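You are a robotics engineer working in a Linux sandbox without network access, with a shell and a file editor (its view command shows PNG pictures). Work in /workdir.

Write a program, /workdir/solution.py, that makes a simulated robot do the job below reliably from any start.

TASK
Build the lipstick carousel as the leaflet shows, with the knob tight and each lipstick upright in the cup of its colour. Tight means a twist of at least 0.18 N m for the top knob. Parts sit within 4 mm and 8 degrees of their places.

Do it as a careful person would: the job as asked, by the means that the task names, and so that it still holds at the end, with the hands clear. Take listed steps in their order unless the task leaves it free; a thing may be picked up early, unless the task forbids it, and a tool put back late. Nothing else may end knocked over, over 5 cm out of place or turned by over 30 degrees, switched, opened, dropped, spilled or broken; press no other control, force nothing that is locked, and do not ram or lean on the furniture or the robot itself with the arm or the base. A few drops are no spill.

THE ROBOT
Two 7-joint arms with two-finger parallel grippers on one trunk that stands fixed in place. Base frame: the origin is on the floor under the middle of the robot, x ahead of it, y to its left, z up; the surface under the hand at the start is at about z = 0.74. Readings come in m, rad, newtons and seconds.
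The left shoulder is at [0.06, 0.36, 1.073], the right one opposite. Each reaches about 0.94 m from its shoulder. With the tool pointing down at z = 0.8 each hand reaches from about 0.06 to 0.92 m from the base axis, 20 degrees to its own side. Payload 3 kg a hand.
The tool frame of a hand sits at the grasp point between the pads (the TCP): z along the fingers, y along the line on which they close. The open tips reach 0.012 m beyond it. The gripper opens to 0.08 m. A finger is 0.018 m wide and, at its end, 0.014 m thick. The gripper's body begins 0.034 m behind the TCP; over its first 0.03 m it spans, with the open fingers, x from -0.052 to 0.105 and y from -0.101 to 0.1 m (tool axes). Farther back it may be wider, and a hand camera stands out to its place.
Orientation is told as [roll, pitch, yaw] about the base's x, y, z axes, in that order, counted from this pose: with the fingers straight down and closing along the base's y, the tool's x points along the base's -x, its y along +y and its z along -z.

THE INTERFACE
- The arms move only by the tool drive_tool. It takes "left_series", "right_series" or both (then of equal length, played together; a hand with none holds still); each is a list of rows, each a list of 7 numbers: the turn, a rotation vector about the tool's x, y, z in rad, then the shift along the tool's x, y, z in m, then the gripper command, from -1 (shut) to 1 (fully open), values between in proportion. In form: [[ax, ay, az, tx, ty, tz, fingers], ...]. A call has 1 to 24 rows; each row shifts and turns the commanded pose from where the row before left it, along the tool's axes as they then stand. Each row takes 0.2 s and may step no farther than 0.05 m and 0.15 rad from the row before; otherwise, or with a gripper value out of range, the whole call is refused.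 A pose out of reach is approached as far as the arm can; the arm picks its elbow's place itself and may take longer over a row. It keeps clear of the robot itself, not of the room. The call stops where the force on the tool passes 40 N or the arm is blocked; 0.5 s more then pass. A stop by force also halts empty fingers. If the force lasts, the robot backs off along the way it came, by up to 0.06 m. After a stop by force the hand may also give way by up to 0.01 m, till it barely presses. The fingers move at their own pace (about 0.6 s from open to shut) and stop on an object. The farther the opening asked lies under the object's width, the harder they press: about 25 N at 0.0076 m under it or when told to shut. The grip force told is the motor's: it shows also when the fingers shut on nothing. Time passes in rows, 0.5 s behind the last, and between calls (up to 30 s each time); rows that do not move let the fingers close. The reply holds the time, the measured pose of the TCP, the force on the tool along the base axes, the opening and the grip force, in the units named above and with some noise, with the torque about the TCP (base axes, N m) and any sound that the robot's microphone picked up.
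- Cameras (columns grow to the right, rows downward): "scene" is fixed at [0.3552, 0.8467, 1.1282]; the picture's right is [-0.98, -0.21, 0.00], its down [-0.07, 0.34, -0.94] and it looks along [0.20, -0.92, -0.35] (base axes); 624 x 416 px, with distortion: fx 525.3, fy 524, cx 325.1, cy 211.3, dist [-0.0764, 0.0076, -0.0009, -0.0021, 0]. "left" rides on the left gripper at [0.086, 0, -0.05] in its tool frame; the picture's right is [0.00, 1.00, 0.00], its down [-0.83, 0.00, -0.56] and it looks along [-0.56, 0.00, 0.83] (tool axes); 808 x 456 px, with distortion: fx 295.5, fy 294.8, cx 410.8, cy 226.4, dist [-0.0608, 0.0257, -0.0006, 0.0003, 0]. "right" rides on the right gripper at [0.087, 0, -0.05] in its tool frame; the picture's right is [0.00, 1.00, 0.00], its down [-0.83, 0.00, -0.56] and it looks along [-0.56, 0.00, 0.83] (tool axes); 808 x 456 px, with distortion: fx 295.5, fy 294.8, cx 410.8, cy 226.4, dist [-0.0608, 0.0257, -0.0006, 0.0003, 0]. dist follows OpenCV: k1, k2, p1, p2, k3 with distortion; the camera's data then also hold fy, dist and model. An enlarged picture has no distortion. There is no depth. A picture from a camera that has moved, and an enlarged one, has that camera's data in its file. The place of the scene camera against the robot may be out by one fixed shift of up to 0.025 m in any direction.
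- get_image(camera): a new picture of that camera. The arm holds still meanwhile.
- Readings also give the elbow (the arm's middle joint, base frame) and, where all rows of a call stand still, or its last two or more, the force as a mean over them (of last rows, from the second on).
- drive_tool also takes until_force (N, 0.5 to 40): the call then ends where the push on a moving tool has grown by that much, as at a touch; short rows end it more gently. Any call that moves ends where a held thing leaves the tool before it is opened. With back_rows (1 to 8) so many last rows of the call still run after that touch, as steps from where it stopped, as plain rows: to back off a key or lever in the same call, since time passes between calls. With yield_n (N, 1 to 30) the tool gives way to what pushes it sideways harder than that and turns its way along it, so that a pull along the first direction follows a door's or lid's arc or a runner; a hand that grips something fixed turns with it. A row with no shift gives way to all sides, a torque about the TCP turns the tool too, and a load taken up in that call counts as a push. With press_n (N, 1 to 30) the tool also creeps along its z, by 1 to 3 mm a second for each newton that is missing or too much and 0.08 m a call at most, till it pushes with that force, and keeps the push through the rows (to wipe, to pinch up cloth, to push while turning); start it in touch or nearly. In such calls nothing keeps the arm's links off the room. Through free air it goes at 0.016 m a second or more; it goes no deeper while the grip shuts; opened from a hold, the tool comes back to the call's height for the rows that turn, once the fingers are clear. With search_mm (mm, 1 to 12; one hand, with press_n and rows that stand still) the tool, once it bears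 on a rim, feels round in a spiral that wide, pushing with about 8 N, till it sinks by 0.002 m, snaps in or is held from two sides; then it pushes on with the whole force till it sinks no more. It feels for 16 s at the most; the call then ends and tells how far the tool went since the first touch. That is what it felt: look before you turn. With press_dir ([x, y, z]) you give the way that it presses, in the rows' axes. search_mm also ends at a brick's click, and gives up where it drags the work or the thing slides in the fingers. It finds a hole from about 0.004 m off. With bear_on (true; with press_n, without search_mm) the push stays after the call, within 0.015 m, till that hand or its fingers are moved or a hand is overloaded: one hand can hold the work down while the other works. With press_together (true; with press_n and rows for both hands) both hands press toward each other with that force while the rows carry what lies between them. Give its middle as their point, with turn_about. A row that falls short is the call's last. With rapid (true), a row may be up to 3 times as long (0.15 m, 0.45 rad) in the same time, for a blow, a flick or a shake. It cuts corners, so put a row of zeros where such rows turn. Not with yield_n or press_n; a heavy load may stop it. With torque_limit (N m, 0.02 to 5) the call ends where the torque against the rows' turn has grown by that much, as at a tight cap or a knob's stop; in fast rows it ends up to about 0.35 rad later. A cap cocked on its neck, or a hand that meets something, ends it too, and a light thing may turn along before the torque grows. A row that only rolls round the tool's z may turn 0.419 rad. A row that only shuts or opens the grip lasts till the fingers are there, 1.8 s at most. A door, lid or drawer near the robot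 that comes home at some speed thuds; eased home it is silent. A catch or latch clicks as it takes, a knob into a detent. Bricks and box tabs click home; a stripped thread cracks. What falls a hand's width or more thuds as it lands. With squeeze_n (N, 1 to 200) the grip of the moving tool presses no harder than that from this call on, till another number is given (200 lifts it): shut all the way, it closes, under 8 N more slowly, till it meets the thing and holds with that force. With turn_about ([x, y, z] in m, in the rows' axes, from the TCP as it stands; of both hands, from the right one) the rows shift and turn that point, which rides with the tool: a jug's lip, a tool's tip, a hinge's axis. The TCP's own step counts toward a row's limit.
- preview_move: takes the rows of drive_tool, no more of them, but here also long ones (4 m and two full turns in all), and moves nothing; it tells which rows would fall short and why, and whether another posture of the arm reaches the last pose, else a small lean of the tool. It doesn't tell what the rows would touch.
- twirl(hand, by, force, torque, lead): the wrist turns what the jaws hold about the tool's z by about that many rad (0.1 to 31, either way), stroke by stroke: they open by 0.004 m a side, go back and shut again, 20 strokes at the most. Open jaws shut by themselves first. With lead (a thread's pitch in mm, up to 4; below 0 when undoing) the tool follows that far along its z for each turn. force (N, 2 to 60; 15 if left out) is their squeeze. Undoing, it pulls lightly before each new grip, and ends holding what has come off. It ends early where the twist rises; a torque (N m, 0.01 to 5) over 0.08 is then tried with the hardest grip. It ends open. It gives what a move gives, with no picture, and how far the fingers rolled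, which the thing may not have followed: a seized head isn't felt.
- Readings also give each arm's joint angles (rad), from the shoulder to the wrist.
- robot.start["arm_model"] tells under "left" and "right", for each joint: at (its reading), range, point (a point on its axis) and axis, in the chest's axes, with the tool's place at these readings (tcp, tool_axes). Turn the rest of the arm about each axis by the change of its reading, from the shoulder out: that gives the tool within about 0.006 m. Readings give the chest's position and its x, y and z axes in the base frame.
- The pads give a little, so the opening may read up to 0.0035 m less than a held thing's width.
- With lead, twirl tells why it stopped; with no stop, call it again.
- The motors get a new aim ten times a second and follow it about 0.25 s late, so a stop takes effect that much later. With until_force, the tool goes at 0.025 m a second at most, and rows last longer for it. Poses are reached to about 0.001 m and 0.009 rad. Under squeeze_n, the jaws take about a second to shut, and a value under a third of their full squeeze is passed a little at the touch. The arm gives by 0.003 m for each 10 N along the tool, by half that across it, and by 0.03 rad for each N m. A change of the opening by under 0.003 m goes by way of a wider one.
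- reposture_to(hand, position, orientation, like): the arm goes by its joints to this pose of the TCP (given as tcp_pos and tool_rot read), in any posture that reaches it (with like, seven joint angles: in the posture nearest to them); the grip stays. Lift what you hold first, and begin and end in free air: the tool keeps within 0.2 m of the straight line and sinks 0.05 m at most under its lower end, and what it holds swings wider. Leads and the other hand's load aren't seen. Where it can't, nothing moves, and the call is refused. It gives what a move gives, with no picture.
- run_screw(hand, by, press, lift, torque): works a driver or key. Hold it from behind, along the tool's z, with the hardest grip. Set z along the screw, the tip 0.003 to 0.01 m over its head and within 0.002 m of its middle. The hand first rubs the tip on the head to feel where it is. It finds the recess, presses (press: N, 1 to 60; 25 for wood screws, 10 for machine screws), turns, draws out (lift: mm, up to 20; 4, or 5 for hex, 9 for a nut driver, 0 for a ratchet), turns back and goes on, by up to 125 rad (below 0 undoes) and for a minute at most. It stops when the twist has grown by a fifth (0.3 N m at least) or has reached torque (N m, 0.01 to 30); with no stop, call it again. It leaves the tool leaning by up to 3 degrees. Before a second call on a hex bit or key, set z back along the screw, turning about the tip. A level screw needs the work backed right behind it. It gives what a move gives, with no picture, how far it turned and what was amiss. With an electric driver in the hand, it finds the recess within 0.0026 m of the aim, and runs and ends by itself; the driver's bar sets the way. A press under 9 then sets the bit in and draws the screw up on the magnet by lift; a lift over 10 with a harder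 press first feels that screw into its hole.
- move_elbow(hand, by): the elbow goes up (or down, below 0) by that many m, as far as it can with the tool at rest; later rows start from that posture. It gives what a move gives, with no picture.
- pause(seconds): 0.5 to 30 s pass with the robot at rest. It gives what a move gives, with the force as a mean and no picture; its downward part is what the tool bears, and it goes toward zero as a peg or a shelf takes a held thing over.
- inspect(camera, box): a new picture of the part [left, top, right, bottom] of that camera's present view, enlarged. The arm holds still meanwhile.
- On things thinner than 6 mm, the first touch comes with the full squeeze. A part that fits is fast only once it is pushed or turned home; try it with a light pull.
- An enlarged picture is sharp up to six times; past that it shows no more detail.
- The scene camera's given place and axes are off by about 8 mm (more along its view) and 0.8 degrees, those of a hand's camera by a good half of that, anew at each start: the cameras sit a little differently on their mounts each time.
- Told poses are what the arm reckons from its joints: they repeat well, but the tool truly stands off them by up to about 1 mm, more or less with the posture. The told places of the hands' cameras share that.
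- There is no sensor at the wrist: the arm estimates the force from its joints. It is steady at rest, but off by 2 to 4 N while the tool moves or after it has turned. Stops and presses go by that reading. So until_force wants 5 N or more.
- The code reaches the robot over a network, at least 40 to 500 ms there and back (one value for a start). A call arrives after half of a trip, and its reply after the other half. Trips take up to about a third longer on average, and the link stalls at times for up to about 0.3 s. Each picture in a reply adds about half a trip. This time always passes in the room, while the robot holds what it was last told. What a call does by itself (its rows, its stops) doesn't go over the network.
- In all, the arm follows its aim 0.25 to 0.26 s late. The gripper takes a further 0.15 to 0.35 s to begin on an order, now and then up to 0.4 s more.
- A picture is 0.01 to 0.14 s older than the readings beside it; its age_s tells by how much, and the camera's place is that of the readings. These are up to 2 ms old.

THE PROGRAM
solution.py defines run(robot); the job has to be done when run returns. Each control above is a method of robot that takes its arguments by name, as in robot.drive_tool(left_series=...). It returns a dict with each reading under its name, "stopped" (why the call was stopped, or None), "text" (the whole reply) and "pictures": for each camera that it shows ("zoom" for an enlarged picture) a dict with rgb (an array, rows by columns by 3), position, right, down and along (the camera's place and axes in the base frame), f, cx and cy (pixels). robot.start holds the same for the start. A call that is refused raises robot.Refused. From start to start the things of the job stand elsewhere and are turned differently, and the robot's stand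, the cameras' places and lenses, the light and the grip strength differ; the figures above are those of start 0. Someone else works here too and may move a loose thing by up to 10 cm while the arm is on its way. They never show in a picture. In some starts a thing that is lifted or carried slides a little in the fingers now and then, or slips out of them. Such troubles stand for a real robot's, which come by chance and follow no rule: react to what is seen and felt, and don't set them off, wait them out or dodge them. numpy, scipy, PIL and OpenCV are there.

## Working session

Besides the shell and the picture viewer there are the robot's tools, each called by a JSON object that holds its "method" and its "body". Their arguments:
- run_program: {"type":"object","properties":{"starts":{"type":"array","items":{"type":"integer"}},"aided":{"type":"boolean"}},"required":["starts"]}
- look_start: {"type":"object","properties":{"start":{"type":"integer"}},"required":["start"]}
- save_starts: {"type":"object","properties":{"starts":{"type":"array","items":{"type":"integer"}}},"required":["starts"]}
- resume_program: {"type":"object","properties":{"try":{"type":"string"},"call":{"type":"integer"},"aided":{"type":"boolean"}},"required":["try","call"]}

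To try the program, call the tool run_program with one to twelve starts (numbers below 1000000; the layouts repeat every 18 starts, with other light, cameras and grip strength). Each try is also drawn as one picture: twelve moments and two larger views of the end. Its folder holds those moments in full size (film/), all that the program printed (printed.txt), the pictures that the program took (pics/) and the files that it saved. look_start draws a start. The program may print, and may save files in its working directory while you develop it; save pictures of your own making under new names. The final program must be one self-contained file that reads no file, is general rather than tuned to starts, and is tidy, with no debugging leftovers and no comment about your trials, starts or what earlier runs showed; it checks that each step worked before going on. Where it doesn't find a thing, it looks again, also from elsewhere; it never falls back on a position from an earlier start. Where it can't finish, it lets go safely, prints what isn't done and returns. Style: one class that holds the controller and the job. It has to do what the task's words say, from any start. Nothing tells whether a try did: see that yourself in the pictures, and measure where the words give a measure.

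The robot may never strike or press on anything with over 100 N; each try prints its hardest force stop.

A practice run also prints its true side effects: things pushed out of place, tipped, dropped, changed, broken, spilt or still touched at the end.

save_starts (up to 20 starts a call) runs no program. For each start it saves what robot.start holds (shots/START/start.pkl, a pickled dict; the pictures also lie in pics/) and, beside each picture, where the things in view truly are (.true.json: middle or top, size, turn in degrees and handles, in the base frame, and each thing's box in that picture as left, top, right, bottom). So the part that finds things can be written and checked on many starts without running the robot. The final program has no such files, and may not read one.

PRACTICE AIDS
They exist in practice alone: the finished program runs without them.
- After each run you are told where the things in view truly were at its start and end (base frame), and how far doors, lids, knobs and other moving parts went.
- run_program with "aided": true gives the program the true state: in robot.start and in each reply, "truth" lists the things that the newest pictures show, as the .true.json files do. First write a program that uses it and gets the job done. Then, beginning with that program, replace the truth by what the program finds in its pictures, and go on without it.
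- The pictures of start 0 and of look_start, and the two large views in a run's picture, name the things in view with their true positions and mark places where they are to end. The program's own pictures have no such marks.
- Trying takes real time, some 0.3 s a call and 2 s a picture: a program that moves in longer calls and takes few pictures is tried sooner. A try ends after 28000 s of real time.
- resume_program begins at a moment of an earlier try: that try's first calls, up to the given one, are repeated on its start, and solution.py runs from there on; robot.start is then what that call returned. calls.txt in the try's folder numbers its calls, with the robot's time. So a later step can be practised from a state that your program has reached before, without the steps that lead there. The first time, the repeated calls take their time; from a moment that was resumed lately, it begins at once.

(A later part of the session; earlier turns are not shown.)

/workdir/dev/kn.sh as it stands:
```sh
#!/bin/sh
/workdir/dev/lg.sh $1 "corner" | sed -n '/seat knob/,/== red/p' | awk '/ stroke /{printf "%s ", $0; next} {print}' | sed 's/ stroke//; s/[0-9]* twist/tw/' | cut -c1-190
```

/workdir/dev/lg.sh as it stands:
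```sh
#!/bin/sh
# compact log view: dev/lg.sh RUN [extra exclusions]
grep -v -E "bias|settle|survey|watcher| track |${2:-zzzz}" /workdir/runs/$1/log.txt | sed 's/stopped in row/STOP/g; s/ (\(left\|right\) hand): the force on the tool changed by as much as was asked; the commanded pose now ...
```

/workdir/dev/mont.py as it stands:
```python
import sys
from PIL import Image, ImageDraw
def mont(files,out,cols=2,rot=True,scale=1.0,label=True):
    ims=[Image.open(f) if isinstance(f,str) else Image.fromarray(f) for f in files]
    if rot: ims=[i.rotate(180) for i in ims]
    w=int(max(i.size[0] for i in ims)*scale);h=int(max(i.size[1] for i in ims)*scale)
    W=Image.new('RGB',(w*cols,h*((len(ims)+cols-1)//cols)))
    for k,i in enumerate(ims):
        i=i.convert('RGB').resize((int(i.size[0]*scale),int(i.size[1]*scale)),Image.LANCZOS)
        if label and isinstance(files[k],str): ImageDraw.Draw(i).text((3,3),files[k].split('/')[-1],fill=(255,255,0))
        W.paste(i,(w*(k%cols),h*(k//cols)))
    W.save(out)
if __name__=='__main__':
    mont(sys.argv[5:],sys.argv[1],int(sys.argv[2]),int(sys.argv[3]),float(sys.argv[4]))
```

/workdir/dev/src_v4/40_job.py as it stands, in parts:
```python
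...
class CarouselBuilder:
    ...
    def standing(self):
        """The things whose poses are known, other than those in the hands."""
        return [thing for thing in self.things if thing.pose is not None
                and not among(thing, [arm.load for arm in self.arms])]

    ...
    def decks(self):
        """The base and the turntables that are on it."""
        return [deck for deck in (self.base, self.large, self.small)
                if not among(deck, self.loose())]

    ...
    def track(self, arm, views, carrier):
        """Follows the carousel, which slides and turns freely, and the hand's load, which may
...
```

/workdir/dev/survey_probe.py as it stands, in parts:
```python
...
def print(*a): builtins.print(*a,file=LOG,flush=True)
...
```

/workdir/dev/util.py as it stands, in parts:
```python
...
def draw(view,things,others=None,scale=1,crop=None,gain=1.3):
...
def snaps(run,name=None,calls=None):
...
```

```bash
cd /workdir; for r in 54 59 62 63 64 65 69 71; do echo "== $r grip $(grep held runs/024_start$r/log.txt | tail -7 | head -1 | sed 's/.*\] //')"; dev/kn.sh 024_start$r | grep " tw " | awk '{k=0; for(i=1;i<=NF;i++) if($i=="tw") k=i; if ($(k+1)>0.15 || $2<-1.015) f=1; if(f) print}' | cut -c1-130; done; for r in 56 66 70; do grep held runs/024_start$r/log.txt | sed -n 2p; done; grep -v -E "bias|settle" runs/022_start51/log.txt | cut -c1-160 | tail -50
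```

```text
== 54 grip 0.0248 35.1 (-0.9 -1.5 -0.4)
343 -1.54 [0.6413 -0.0551 0.9124] 0.0246 (0.7 3.7 2.8) tw 0.44 684 0.9122 ((carousel (0.642 -0.055 0.822) -89))
349 -1.55 [0.6421 -0.0556 0.9108] 0.0248 (-0.9 3.4 1.3) tw 0.24 693.6 0.9109 ((carousel (0.642 -0.056 0.822) -87))
355 -1.54 [0.6424 -0.0559 0.9105] 0.0248 (1.9 3.9 -0.4) tw 0.3 702.9 0.9106 ((carousel (0.642 -0.056 0.822) -86))
== 59 grip 0.0259 21.1 (-0.6 -1.9 2.5)
349 -1 [0.6616 0.0351 0.9128] 0.0262 (0.7 1 15.4) tw 0.2 819.7 0.9043 ((carousel (0.662 0.035 0.822) -86))
355 -1 [0.6616 0.0352 0.9128] 0.0262 (1.8 1.2 13.9) tw 0.07 833.4 0.9035 
360 -1 [0.6620 0.0351 0.9128] 0.0262 (-1.2 -1.2 15.8) tw 0.26 846.1 0.902 ((carousel (0.662 0.035 0.822) -87))
366 -1.01 [0.6624 0.0347 0.9131] 0.0259 (-1.7 0.4 14.1) tw 0.19 859.7 0.9041 ((carousel (0.662 0.035 0.822) -87))
372 -1 [0.6622 0.0350 0.9127] 0.0259 (-0.9 1.5 14) tw 0.26 873 0.9016 ((carousel (0.662 0.035 0.822) -87))
== 62 grip 0.0262 38.9 (-0.1 0.4 -0.2)
324 -1.21 [0.5866 -0.0800 0.9116] 0.0247 (-0.7 -0.4 0.2) tw 0.39 683 0.9111 ((carousel (0.587 -0.081 0.822) 88))
330 -1.78 [0.5868 -0.0800 0.9133] 0.025 (-1.4 -1.7 -1.2) tw 0.42 690.9 0.9134 ((carousel (0.587 -0.081 0.822) 88))
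== 63 grip 0.0247 31.2 (1.2 -1.9 0.3)
364 -1.28 [0.5719 -0.0195 0.9127] 0.0247 (-0.4 -0.6 -2.8) tw 0.4 786.7 0.9125 ((carousel (0.571 -0.021 0.822) 164))
370 -1 [0.5696 -0.0171 0.9121] 0.0258 (-3.5 -2.9 15) tw 0.25 800.3 0.9028 ((carousel (0.571 -0.02 0.822) 163))
== 64 grip 0.0264 21.6 (-0.1 -1.4 -0.8)
273 1.7 [0.6480 -0.0162 0.9085] 0.0248 (-2.2 6.5 13.6) tw 0.22 560.9 0.8991 ((carousel (0.648 -0.017 0.822) 25))
279 1.71 [0.6485 -0.0166 0.9121] 0.0264 (-1.2 3.8 14.9) tw -0.02 575 0.9028 
284 1.7 [0.6485 -0.0166 0.9109] 0.0248 (-2.2 2.8 15.1) tw 0.19 589.3 0.9024 ((carousel (0.648 -0.017 0.822) 26))
290 1.71 [0.6484 -0.0163 0.9106] 0.026 (-2.7 3.9 13.5) tw -0.11 602.1 0.9017 
295 1.7 [0.6486 -0.0164 0.9098] 0.0254 (-1.4 3 12.6) tw -0.01 615 0.9002 
300 -1 [0.6481 -0.0163 0.9099] 0.0248 (-3.4 -0.2 13.1) tw -0.01 627.5 0.9008 
305 -1 [0.6482 -0.0164 0.9106] 0.0248 (-1.1 -3.8 14.1) tw -0.05 639.3 0.9026 
310 -1 [0.6479 -0.0163 0.9105] 0.0248 (-2 -3.8 14) tw -0.11 650.5 0.9014 
315 -1 [0.6487 -0.0166 0.9107] 0.0248 (-3.1 -4 17.5) tw 0.06 662 0.9012 
320 -1 [0.6484 -0.0166 0.9110] 0.0248 (-4.9 -3.5 16.2) tw -0.02 673.4 0.9021 
325 -1 [0.6483 -0.0166 0.9106] 0.0248 (-1.4 -7.2 12.6) tw 0.09 684.6 0.902 
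330 -1.06 [0.6483 -0.0166 0.9101] 0.0248 (-2.6 -1.5 -0.8) tw 0.27 696.5 0.9106 ((carousel (0.648 -0.017 0.822) 26))
336 -1.83 [0.6488 -0.0168 0.9103] 0.0248 (-1.7 -5 1.7) tw 0.31 705.1 0.9104 ((carousel (0.648 -0.017 0.822) 26))
== 65 grip 0.0259 31.9 (-0.8 1.4 0.3)
346 -1.01 [0.6057 0.0842 0.9115] 0.0246 (-1.1 2.5 14.6) tw 0.32 674.4 0.9039 ((carousel (0.605 0.084 0.822) 76))
352 -1.65 [0.6050 0.0833 0.9106] 0.0253 (-0.3 -0.7 0.2) tw 0.11 682.9 0.9108 
357 -1 [0.6052 0.0847 0.9085] 0.0246 (-2.4 2.4 12.6) tw 0.23 694.7 0.9011 ((carousel (0.606 0.085 0.822) 76))
363 -0.99 [0.6054 0.0852 0.9086] 0.025 (-0.3 2.5 13.7) tw 0.06 706.3 0.9012 
368 -1.54 [0.6052 0.0838 0.9097] 0.0256 (0.5 -1.5 0) tw 0.33 714.9 0.9096 ((carousel (0.607 0.085 0.822) 74))
== 69 grip 0.018 31.4 (1 -1.7 -0.3)
413 -1.39 [0.2933 -0.0993 0.9080] 0.0253 (0.3 -0.6 -1.4) tw 0.2 821.7 0.9078 ((carousel (0.293 -0.098 0.822) -106))
419 -1.5 [0.2931 -0.0984 0.9079] 0.0248 (0.3 0.9 -0.8) tw 0.35 830.9 0.9078 ((carousel (0.294 -0.097 0.822) -104))
425 -1.5 [0.2929 -0.0986 0.9078] 0.0248 (-0.9 1.5 -1.6) tw 0.25 840 0.9077 ((carousel (0.293 -0.098 0.822) -102))
431 -1.43 [0.2934 -0.0991 0.9079] 0.0248 (0.9 1.6 -1.7) tw 0.36 848.9 0.908 ((carousel (0.293 -0.099 0.822) -103))
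== 71 grip 0.0251 24.9 (-2.1 -1.1 0.6)
334 -1 [0.6631 0.0221 0.9099] 0.0249 (-2.3 1.6 12.7) tw 0.25 745.3 0.9007 ((carousel (0.664 0.024 0.822) 176))
340 -1.81 [0.6618 0.0221 0.9135] 0.0246 (2.6 6.4 -0.8) tw 0.2 754.4 0.9135 ((carousel (0.664 0.024 0.822) 177))
346 -1.81 [0.6618 0.0223 0.9093] 0.0249 (1.2 4.6 -0.8) tw -0.02 763.1 0.9094 
351 -1.58 [0.6634 0.0230 0.9076] 0.0257 (0.2 2.6 -0.6) tw 0.16 772.8 0.9076 ((carousel (0.665 0.024 0.822) 177))
357 -1.66 [0.6630 0.0219 0.9074] 0.0251 (0.5 3 -0.7) tw 0.26 782.2 0.9077 ((carousel (0.666 0.023 0.822) 176))
54   held [-0.1 -0.2 13.6] 0.0397 44.2 (1.8 -1.7 -0.5)
53   held [ 0.4  0.6 40.7] 0.0301 34.9 (0.3 0.2 -0.1)
53   held [-0.  -0.4 41.6] 0.0304 22 (1 1.9 -1.2)
0 every row is in reach (stopped text every row is in reach truth pictures)
0 every row is in reach
0 0 0.9 -135:every row is in reach | -90:every row is in reach | -45:every row is in reach | 0:every row is in reach | 45:every row is in reach | 90:every row i
0 every row is in reach
0 -0.1 0.8 -135:every row is in reach | -90:every row is in reach | -45:every row is in reach | 0:every row is in reach | 45:every row is in reach | 90:every ro
0 every row is in reach
0 -0.1 0.9 -135:every row is in reach | -90:0.100/-0.002/-0.05/s0.18 he shoulder) | -45:every row is in reach | 0:every row is in reach | 45:every row is in rea
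0 every row is in reach
0 -0.1 1 -135:every row is in reach | -90:every row is in reach | -45:every row is in reach | 0:every row is in reach | 45:every row is in reach | 90:every row 
0 right hand would fall short: row 17, 18, 19, 20, 21, 22, 23 (row 17: joint 4 at its end (1 is at the shoulder); short by 0.004 m and 0.0 rad; another posture 
0 -0.14 0.85 -135:0.220/0.125/0.04/s0.18 he shoulder) | -90:0.190/0.088/0.01/s0.17 he shoulder) | -45:0.190/0.095/0.01/s0.17 he shoulder) | 0:0.190/0.080/0.01/s
0 right hand would fall short: row 13, 14, 15, 16, 17, 18, 19, 20, 21, 22, 23 (row 13: the arm would meet the robot's body; short by 0.011 m and 0.0 rad; no cle
0 -0.49 0.8 -135:0.250/0.155/0.11/s0.16 robot's body | -90:0.250/0.148/0.11/s0.16 robot's body | -45:0.250/0.155/0.11/s0.16 robot's body | 0:0.250/0.140/0.11/s0
0 right hand would fall short: row 15, 16, 17, 18, 19, 20, 21, 22, 23 (row 15: joint 2, 4 at its end (1 is at the shoulder); short by 0.005 m and 0.0 rad; no cl
0 -0.49 1 -135:0.220/0.125/0.08/s0.18 robot's body | -90:0.220/0.118/0.08/s0.18 he shoulder) | -45:0.220/0.125/0.08/s0.18 robot's body | 0:0.220/0.110/0.08/s0.1
0 every row is in reach
0 0.1 0.9 -135:every row is in reach | -90:every row is in reach | -45:every row is in reach | 0:every row is in reach | 45:every row is in reach | 90:every row
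```

```bash
cd /workdir; grep -v -E "bias|settle" runs/021_start51/log.txt | sed 's/  */ /g' | cut -c1-210 | head -60; sed -n '/def tighten/,/def [a-z_]*(self):/p' dev/src_v3/40_job.py | grep -v "#dev" | head -50
```

```text
0 every row is in reach (stopped text every row is in reach truth pictures)
0 0 0.9 -135:ok | -90:ok | -45:ok | 0:ok | 45:ok | 90:ok | 135:ok | 180:ok
0 -0.1 0.8 -135:ok | -90:ok | -45:ok | 0:ok | 45:ok | 90:ok | 135:ok | 180:ok
0 -0.1 0.9 -135:ok | -90:0.100/-0.002/-0.05/s0.18 he shoulder) | -45:ok | 0:ok | 45:ok | 90:ok | 135:ok | 180:ok
0 -0.1 1 -135:ok | -90:ok | -45:ok | 0:ok | 45:ok | 90:ok | 135:ok | 180:ok
0 -0.2 0.8 -135:0.280/0.185/0.09/s0.20 robot's body | -90:0.220/0.118/0.03/s0.15 he shoulder) | -45:0.220/0.125/0.03/s0.15 he shoulder) | 0:0.220/0.110/0.03/s0.15 he shoulder) | 45:0.220/0.125/0.03/s0.15 he sho
0 -0.2 0.95 -135:0.235/0.140/0.05/s0.17 robot's body | -90:0.235/0.133/0.05/s0.17 he shoulder) | -45:0.220/0.125/0.03/s0.16 he shoulder) | 0:0.235/0.125/0.05/s0.17 he shoulder) | 45:0.220/0.125/0.03/s0.16 he sh
0 -0.36 0.8 -135:0.340/0.245/0.20/s0.20 robot's body | -90:0.295/0.193/0.16/s0.16 he shoulder) | -45:0.295/0.200/0.16/s0.16 he shoulder) | 0:0.295/0.185/0.16/s0.16 he shoulder) | 45:0.295/0.200/0.16/s0.16 he sh
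0 -0.36 1 -135:0.265/0.170/0.13/s0.18 he shoulder) | -90:0.265/0.163/0.13/s0.18 he shoulder) | -45:0.265/0.170/0.13/s0.18 he shoulder) | 0:0.280/0.170/0.14/s0.19 robot's body | 45:0.265/0.170/0.13/s0.18 robot's
0 0.1 0.9 -135:ok | -90:ok | -45:ok | 0:ok | 45:ok | 90:ok | 135:ok | 180:ok
    def tighten(self, place):
        """Turns the knob down in strokes, pressing so that the base does not turn along. The
        twist is what the wrist is relieved of when the fingers open.
        """
        place.seats, knob, twist = [pose(0.1544 * UP)], place.thing, 0

        def grip(arm, angle):
            axis = carried(self.base.pose @ place.seats[0], 0.0175 * UP)
            return wrist_frame(arm, axis, -UP) @ spin(arm.side * TURN / 8 + angle)

        arm = min(self.arms, key=lambda arm: abs(posture(arm, grip(arm, 0))[0] - 0.5))
        self.stand_by(self.other(arm))
        arm.opening = 0.04
        self.travel(arm, raised(grip(arm, -STROKE), 0.045))
        spot = knob.pose[:3, 3]
        place.thing = None
        self.track(arm, [self.look(arm, spot - 0.03 * UP, 0.08), self.watch(arm, spot)], self.small)
        self.settle(arm, raised(grip(arm, -STROKE), 0.03))
        for _ in range(45):
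            angle = posture(arm, self.tool(arm))[1]
            if angle > STROKE - 1:
                self.roll(arm, [(-STROKE - angle) / 12] * 12)
                angle = -STROKE
            self.settle(arm, grip(arm, angle))
            self.set_fingers(arm, 0)
            if abs(self.width(arm) - GRIPS["knob"][2] * MM) > 0.003:
                raise RuntimeError("the knob is not on the post")
            if twist < 0.1:
                self.roll(arm, [0, 0] + [0.3] * int((STROKE - angle) / 0.3 - 1),
                          press_n=14, torque_limit=0.25)
            self.roll(arm, [0, 0, 0, 0.15, 0.12, 0.06, 0.03, 0.015, 0.008], press_n=14)
            twist = self.readings[arm.name + "_wrist_torque"][2]
            self.set_fingers(arm, 0.036)
            twist -= self.readings[arm.name + "_wrist_torque"][2]
            if twist > TIGHT:
                self.check_seat(arm, knob, place, place.seats[0])
                print(f"The knob is tight at {twist:.2f} N m.")
                return
        raise RuntimeError("the knob does not get tight")

    def put_back(self, arm, spot):
        """Sets the load down at the pose that it was taken from."""
        thing = arm.load
        self.travel(arm, raised(spot @ arm.hold, 0.03))
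        self.settle(arm, raised(spot @ arm.hold, 0.025))
        self.lower(arm, spot @ arm.hold)
        self.release(arm)
        thing.pose = spot

    def install(self, name):
```

```bash
cd /workdir; dev/kn.sh 024_start59 | cut -c1-120; for r in 54 56 62 63 64 65 66 69 70 71; do dev/kn.sh 024_start$r | awk -v r=$r 'NR==1{printf "%s z0 %s ", r, $6} / tw /{k=0; for(i=1;i<=NF;i++) if($i=="tw") k=i; if(!f){t+=$2+1.9; if($2<0)s++}; if (!f && $2<0 && ($(k+1)>0.17 || $2<-1.015)) {f=1; print "turned",t,"slow",s}}'; done; dev/kn.sh 024_start64 | cut -c1-120 | head -12
```

```text
236 seat knob [0.6620 0.0368 0.8959] 0.41/0.17/0.60 0.18/0.35/0.61 -0.03/0.28/0.60
242 found knob [0.7576 0.2136 0.7390] 0.71/0.87/0.56 0.65/0.90/0.57 0.59/0.92/0.57
242 == knob 548.7 left 3.8 0.04 (0.6768 -0.734) [ 12. 0. -15.] 
244 pick knob [0.7579 0.2144 0.7394] 0.78/0.81/0.47
246 pick knob [0.7578 0.2142 0.7396] 0.78/0.82/0.47 0.75/0.82/0.59
248 T 564.2 STOP 11 force
248 lower [0.2 0.3 3.8] STOP 11 force (-0.3 -2 2.8)
249 held [-3.9 -0.3 19.2] 0.0259 21.1 (-0.6 -1.9 2.5)
253 in hand [ 0.8 0.5 -0.9] [ 5.3 -6.7 -0. ]
253 load knob [0.6607 0.0353 0.9220] 0.49/0.72/0.48 0.69/0.80/0.51
253 error [-0.6 0. -0.5] [-4.3 7.6 0.4]
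255 T 577.4 STOP 4 force
255 lower [-0.2 0.2 1.2] STOP 4 force (-1.3 1.4 1.1)
259 seat [0. 0.2 0.3] [-0.1 0.1 0. ]
259 seat knob [0.6612 0.0350 0.9023] 0.71/0.81/0.49 0.63/0.72/0.84
268 1.7 [0.6599 0.0351 0.9086] 0.0253 (-6 3.4 11.9) tw 0 607.8 0.9018 
273 1.7 [0.6605 0.0348 0.9078] 0.0253 (-9.4 3.8 12.9) tw -0.02 621.7 0.8998 
278 1.71 [0.6617 0.0351 0.9119] 0.0266 (-1.3 0.9 14.3) tw 0.04 635.2 0.9041 
283 1.7 [0.6610 0.0352 0.9099] 0.025 (-7.1 0.3 13.1) tw 0.02 649.5 0.902 
288 1.71 [0.6612 0.0350 0.9107] 0.0262 (-5.4 3.9 16) tw 0.12 663.7 0.9021 
293 1.7 [0.6608 0.0347 0.9101] 0.025 (-8.8 0.6 13.5) tw 0 677.5 0.9028 
298 1.7 [0.6606 0.0347 0.9093] 0.0262 (-7.5 1.6 13.9) tw -0.05 691.3 0.9013 
303 1.7 [0.6608 0.0350 0.9098] 0.025 (-5 0 14.6) tw -0.03 705.2 0.9025 
308 1.71 [0.6610 0.0349 0.9080] 0.0262 (-4.8 0.5 12.8) tw 0.15 719.2 0.9005 ((carousel (0.662 0.035 0.822) -86))
314 -1 [0.6611 0.0350 0.9091] 0.025 (-2.4 3 13.7) tw 0 732.4 0.9005 
319 -0.99 [0.6607 0.0353 0.9135] 0.025 (-2.5 -1.8 12.7) tw -0.02 745.1 0.9062 
324 -1 [0.6611 0.0352 0.9096] 0.025 (-3.8 3.3 14.8) tw 0.01 757.1 0.9015 
329 -1 [0.6608 0.0353 0.9133] 0.025 (-0.1 1.5 12.5) tw 0.04 769.4 0.9055 
334 -1 [0.6612 0.0352 0.9100] 0.025 (-1.4 -2.3 13.2) tw -0.06 782 0.9025 
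339 -0.99 [0.6613 0.0354 0.9089] 0.025 (-0.9 -1.5 13.1) tw -0.13 794.6 0.9013 
344 -1 [0.6611 0.0352 0.9126] 0.025 (-3.3 1.6 15.5) tw -0.03 807.4 0.904 
349 -1 [0.6616 0.0351 0.9128] 0.0262 (0.7 1 15.4) tw 0.2 819.7 0.9043 ((carousel (0.662 0.035 0.822) -86))
355 -1 [0.6616 0.0352 0.9128] 0.0262 (1.8 1.2 13.9) tw 0.07 833.4 0.9035 
360 -1 [0.6620 0.0351 0.9128] 0.0262 (-1.2 -1.2 15.8) tw 0.26 846.1 0.902 ((carousel (0.662 0.035 0.822) -87))
366 -1.01 [0.6624 0.0347 0.9131] 0.0259 (-1.7 0.4 14.1) tw 0.19 859.7 0.9041 ((carousel (0.662 0.035 0.822) -87))
372 -1 [0.6622 0.0350 0.9127] 0.0259 (-0.9 1.5 14) tw 0.26 873 0.9016 ((carousel (0.662 0.035 0.822) -87))
378 seat [ 0.3 -0.2 -0.8] [-0. 0. 0.]
378 seat knob [0.6608 0.0358 0.8944] 0.58/0.89/0.37 0.73/0.80/0.61
378 == red lipstick 875.9 left 0.4 0.0325 (0.592 0.145) [ 0. 0. -70.] 
54 z0 0.9023] turned 39.1 slow 8
56 z0 0.9021] turned 39.56 slow 8
62 z0 0.9021] turned 38.53 slow 7
63 z0 0.9021] turned 38.48 slow 7
64 z0 0.9020] turned 38.68 slow 7
65 z0 0.9024] turned 39.65 slow 8
66 z0 0.9019] turned 38.75 slow 7
69 z0 0.9019] turned 38.36 slow 7
70 z0 0.9020] turned 39.64 slow 8
71 z0 0.9021] turned 38.76 slow 7
245 seat knob [0.6488 -0.0172 0.9020] 0.79/0.82/0.56 0.65/0.75/0.84
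253 1.7 [0.6484 -0.0170 0.9112] 0.0251 (-3 1.5 17) tw 0.14 506.6 0.9022 
258 1.7 [0.6476 -0.0167 0.9093] 0.0264 (-7.3 3.5 14.4) tw -0.15 520.5 0.901 
263 1.71 [0.6479 -0.0170 0.9105] 0.0248 (-0.8 2.8 15.5) tw -0.17 533.7 0.9018 
268 1.71 [0.6472 -0.0158 0.9078] 0.0264 (-7.2 3.2 15.6) tw -0.05 547.2 0.8994 
273 1.7 [0.6480 -0.0162 0.9085] 0.0248 (-2.2 6.5 13.6) tw 0.22 560.9 0.8991 ((carousel (0.648 -0.017 0.822) 25))
279 1.71 [0.6485 -0.0166 0.9121] 0.0264 (-1.2 3.8 14.9) tw -0.02 575 0.9028 
284 1.7 [0.6485 -0.0166 0.9109] 0.0248 (-2.2 2.8 15.1) tw 0.19 589.3 0.9024 ((carousel (0.648 -0.017 0.822) 26))
290 1.71 [0.6484 -0.0163 0.9106] 0.026 (-2.7 3.9 13.5) tw -0.11 602.1 0.9017 
295 1.7 [0.6486 -0.0164 0.9098] 0.0254 (-1.4 3 12.6) tw -0.01 615 0.9002 
300 -1 [0.6481 -0.0163 0.9099] 0.0248 (-3.4 -0.2 13.1) tw -0.01 627.5 0.9008 
305 -1 [0.6482 -0.0164 0.9106] 0.0248 (-1.1 -3.8 14.1) tw -0.05 639.3 0.9026 
```

```bash
cd /workdir; grep -E "^(300|301|302|303|304|410|440) " runs/024_start56/log.txt | grep -v bias | cut -c1-170; cd dev; cat > v1.py <<'EOF'
"python v1.py RUN CALL [CALL..] : replays track at these calls and draws the views"
from util import *
ims=[]
for n,nm,job,(arm,views,carrier) in snaps(sys.argv[1],'track',list(map(int,sys.argv[2:]))):
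    try: job.track(arm,views,carrier)
    except RuntimeError as e: print('FAIL',e)
    for v in views: ims.append(draw(v,job.decks()+[arm.load]*(arm.load is not None),job.standing()))
mont(ims,'my/a.png',2,False,0.9)
EOF
python v1.py 024_start56 410 440 | cut -c1-170
```

```text
302   track base [0.4676 0.1097 0.7401]   0.00/0.50/0.00 0.00/0.50/0.00 err [ 0.6 -1.3  0.1] tilt 0
302   track large turntable [0.4675 0.1097 0.7659] 137.7  0.86/0.89/0.12 0.86/0.70/0.25 err [ 0.5 -1.3 -0.1] tilt 0 yaw -0.3
302   track small turntable [0.4676 0.1097 0.8429] -135.4  0.76/0.87/0.65 0.77/0.88/0.61 err [ 0.6 -1.3 -0.1] tilt 0 yaw -0.4
302   watcher [-1.  -0.5 -0.9]
303   settle [-0.1 -0.3  0.1] [-3.2  3.1 -0.2]
304   settle [-0.5 -0.2 -0.4] [ 3.8  1.1 -2.2]
410   track base [0.4697 0.1104 0.7402]   0.00/0.50/0.00 0.00/0.50/0.00 err [ 0.7 -1.6  0.2] tilt 0
410   track large turntable [0.4699 0.1103 0.7661] 137.6  0.65/0.83/0.05 0.57/0.63/0.23 err [ 0.9 -1.7  0.1] tilt 0 yaw 34.6
410   track small turntable [0.4696 0.1104 0.8429] -135.1  -0.05/0.37/0.51 0.15/0.30/0.61 err [ 0.6 -1.6 -0.1] tilt 0 yaw 33.9
410   watcher [-1.  -1.  -0.7]
410 SETBACK the carousel is not where it was ((0.0796 [0.4699 0.4902 1.0308]) (0.0454 [0.4686 0.1114 0.9898])) 922.4
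440   track base [0.4728 0.1123 0.7396]   0.00/0.50/0.00 0.23/0.50/0.01 err [ 1.8 -0.7 -0.4] tilt 0
440   track large turntable [0.4727 0.1121 0.7662] 100.2  0.62/0.83/0.05 0.55/0.63/0.20 err [ 1.7 -0.9  0.2] tilt 0 yaw 14.2
440   track small turntable [0.4729 0.1125 0.8415] -177.1  0.25/0.55/0.51 0.25/0.59/0.61 err [ 1.9 -0.5 -1.5] tilt 0 yaw 8.9
440   watcher [ 0.3  0.1 -0.2]
440 SETBACK the carousel is not where it was ((0.0796 [0.4695 0.4908 1.0292]) (0.0456 [0.4708 0.1119 0.9912])) 988.7
410   track base [0.4697 0.1104 0.7402]   0.00/0.50/0.00 0.00/0.50/0.00 err [ 0.684 -1.635  0.198] tilt 0
410   track large turntable [0.4699 0.1103 0.7661] 137.6  0.65/0.83/0.05 0.57/0.63/0.23 err [ 0.874 -1.673  0.136] tilt 0 yaw 34.6
410   track small turntable [0.4696 0.1104 0.8429] -135.1  -0.05/0.37/0.51 0.15/0.30/0.61 err [ 0.579 -1.571 -0.123] tilt 0 yaw 33.9
410   watcher [-1.01  -0.96  -0.725]
FAIL the carousel is not where it was
440   track base [0.4728 0.1123 0.7396]   0.00/0.50/0.00 0.23/0.50/0.01 err [ 1.766 -0.688 -0.437] tilt 0
440   track large turntable [0.4727 0.1121 0.7662] 100.2  0.62/0.83/0.05 0.55/0.63/0.20 err [ 1.726 -0.854  0.206] tilt 0 yaw 14.2
440   track small turntable [0.4729 0.1125 0.8415] -177.1  0.25/0.55/0.51 0.25/0.59/0.61 err [ 1.914 -0.458 -1.52 ] tilt 0 yaw 8.9
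440   watcher [ 0.332  0.051 -0.185]
FAIL the carousel is not where it was
```

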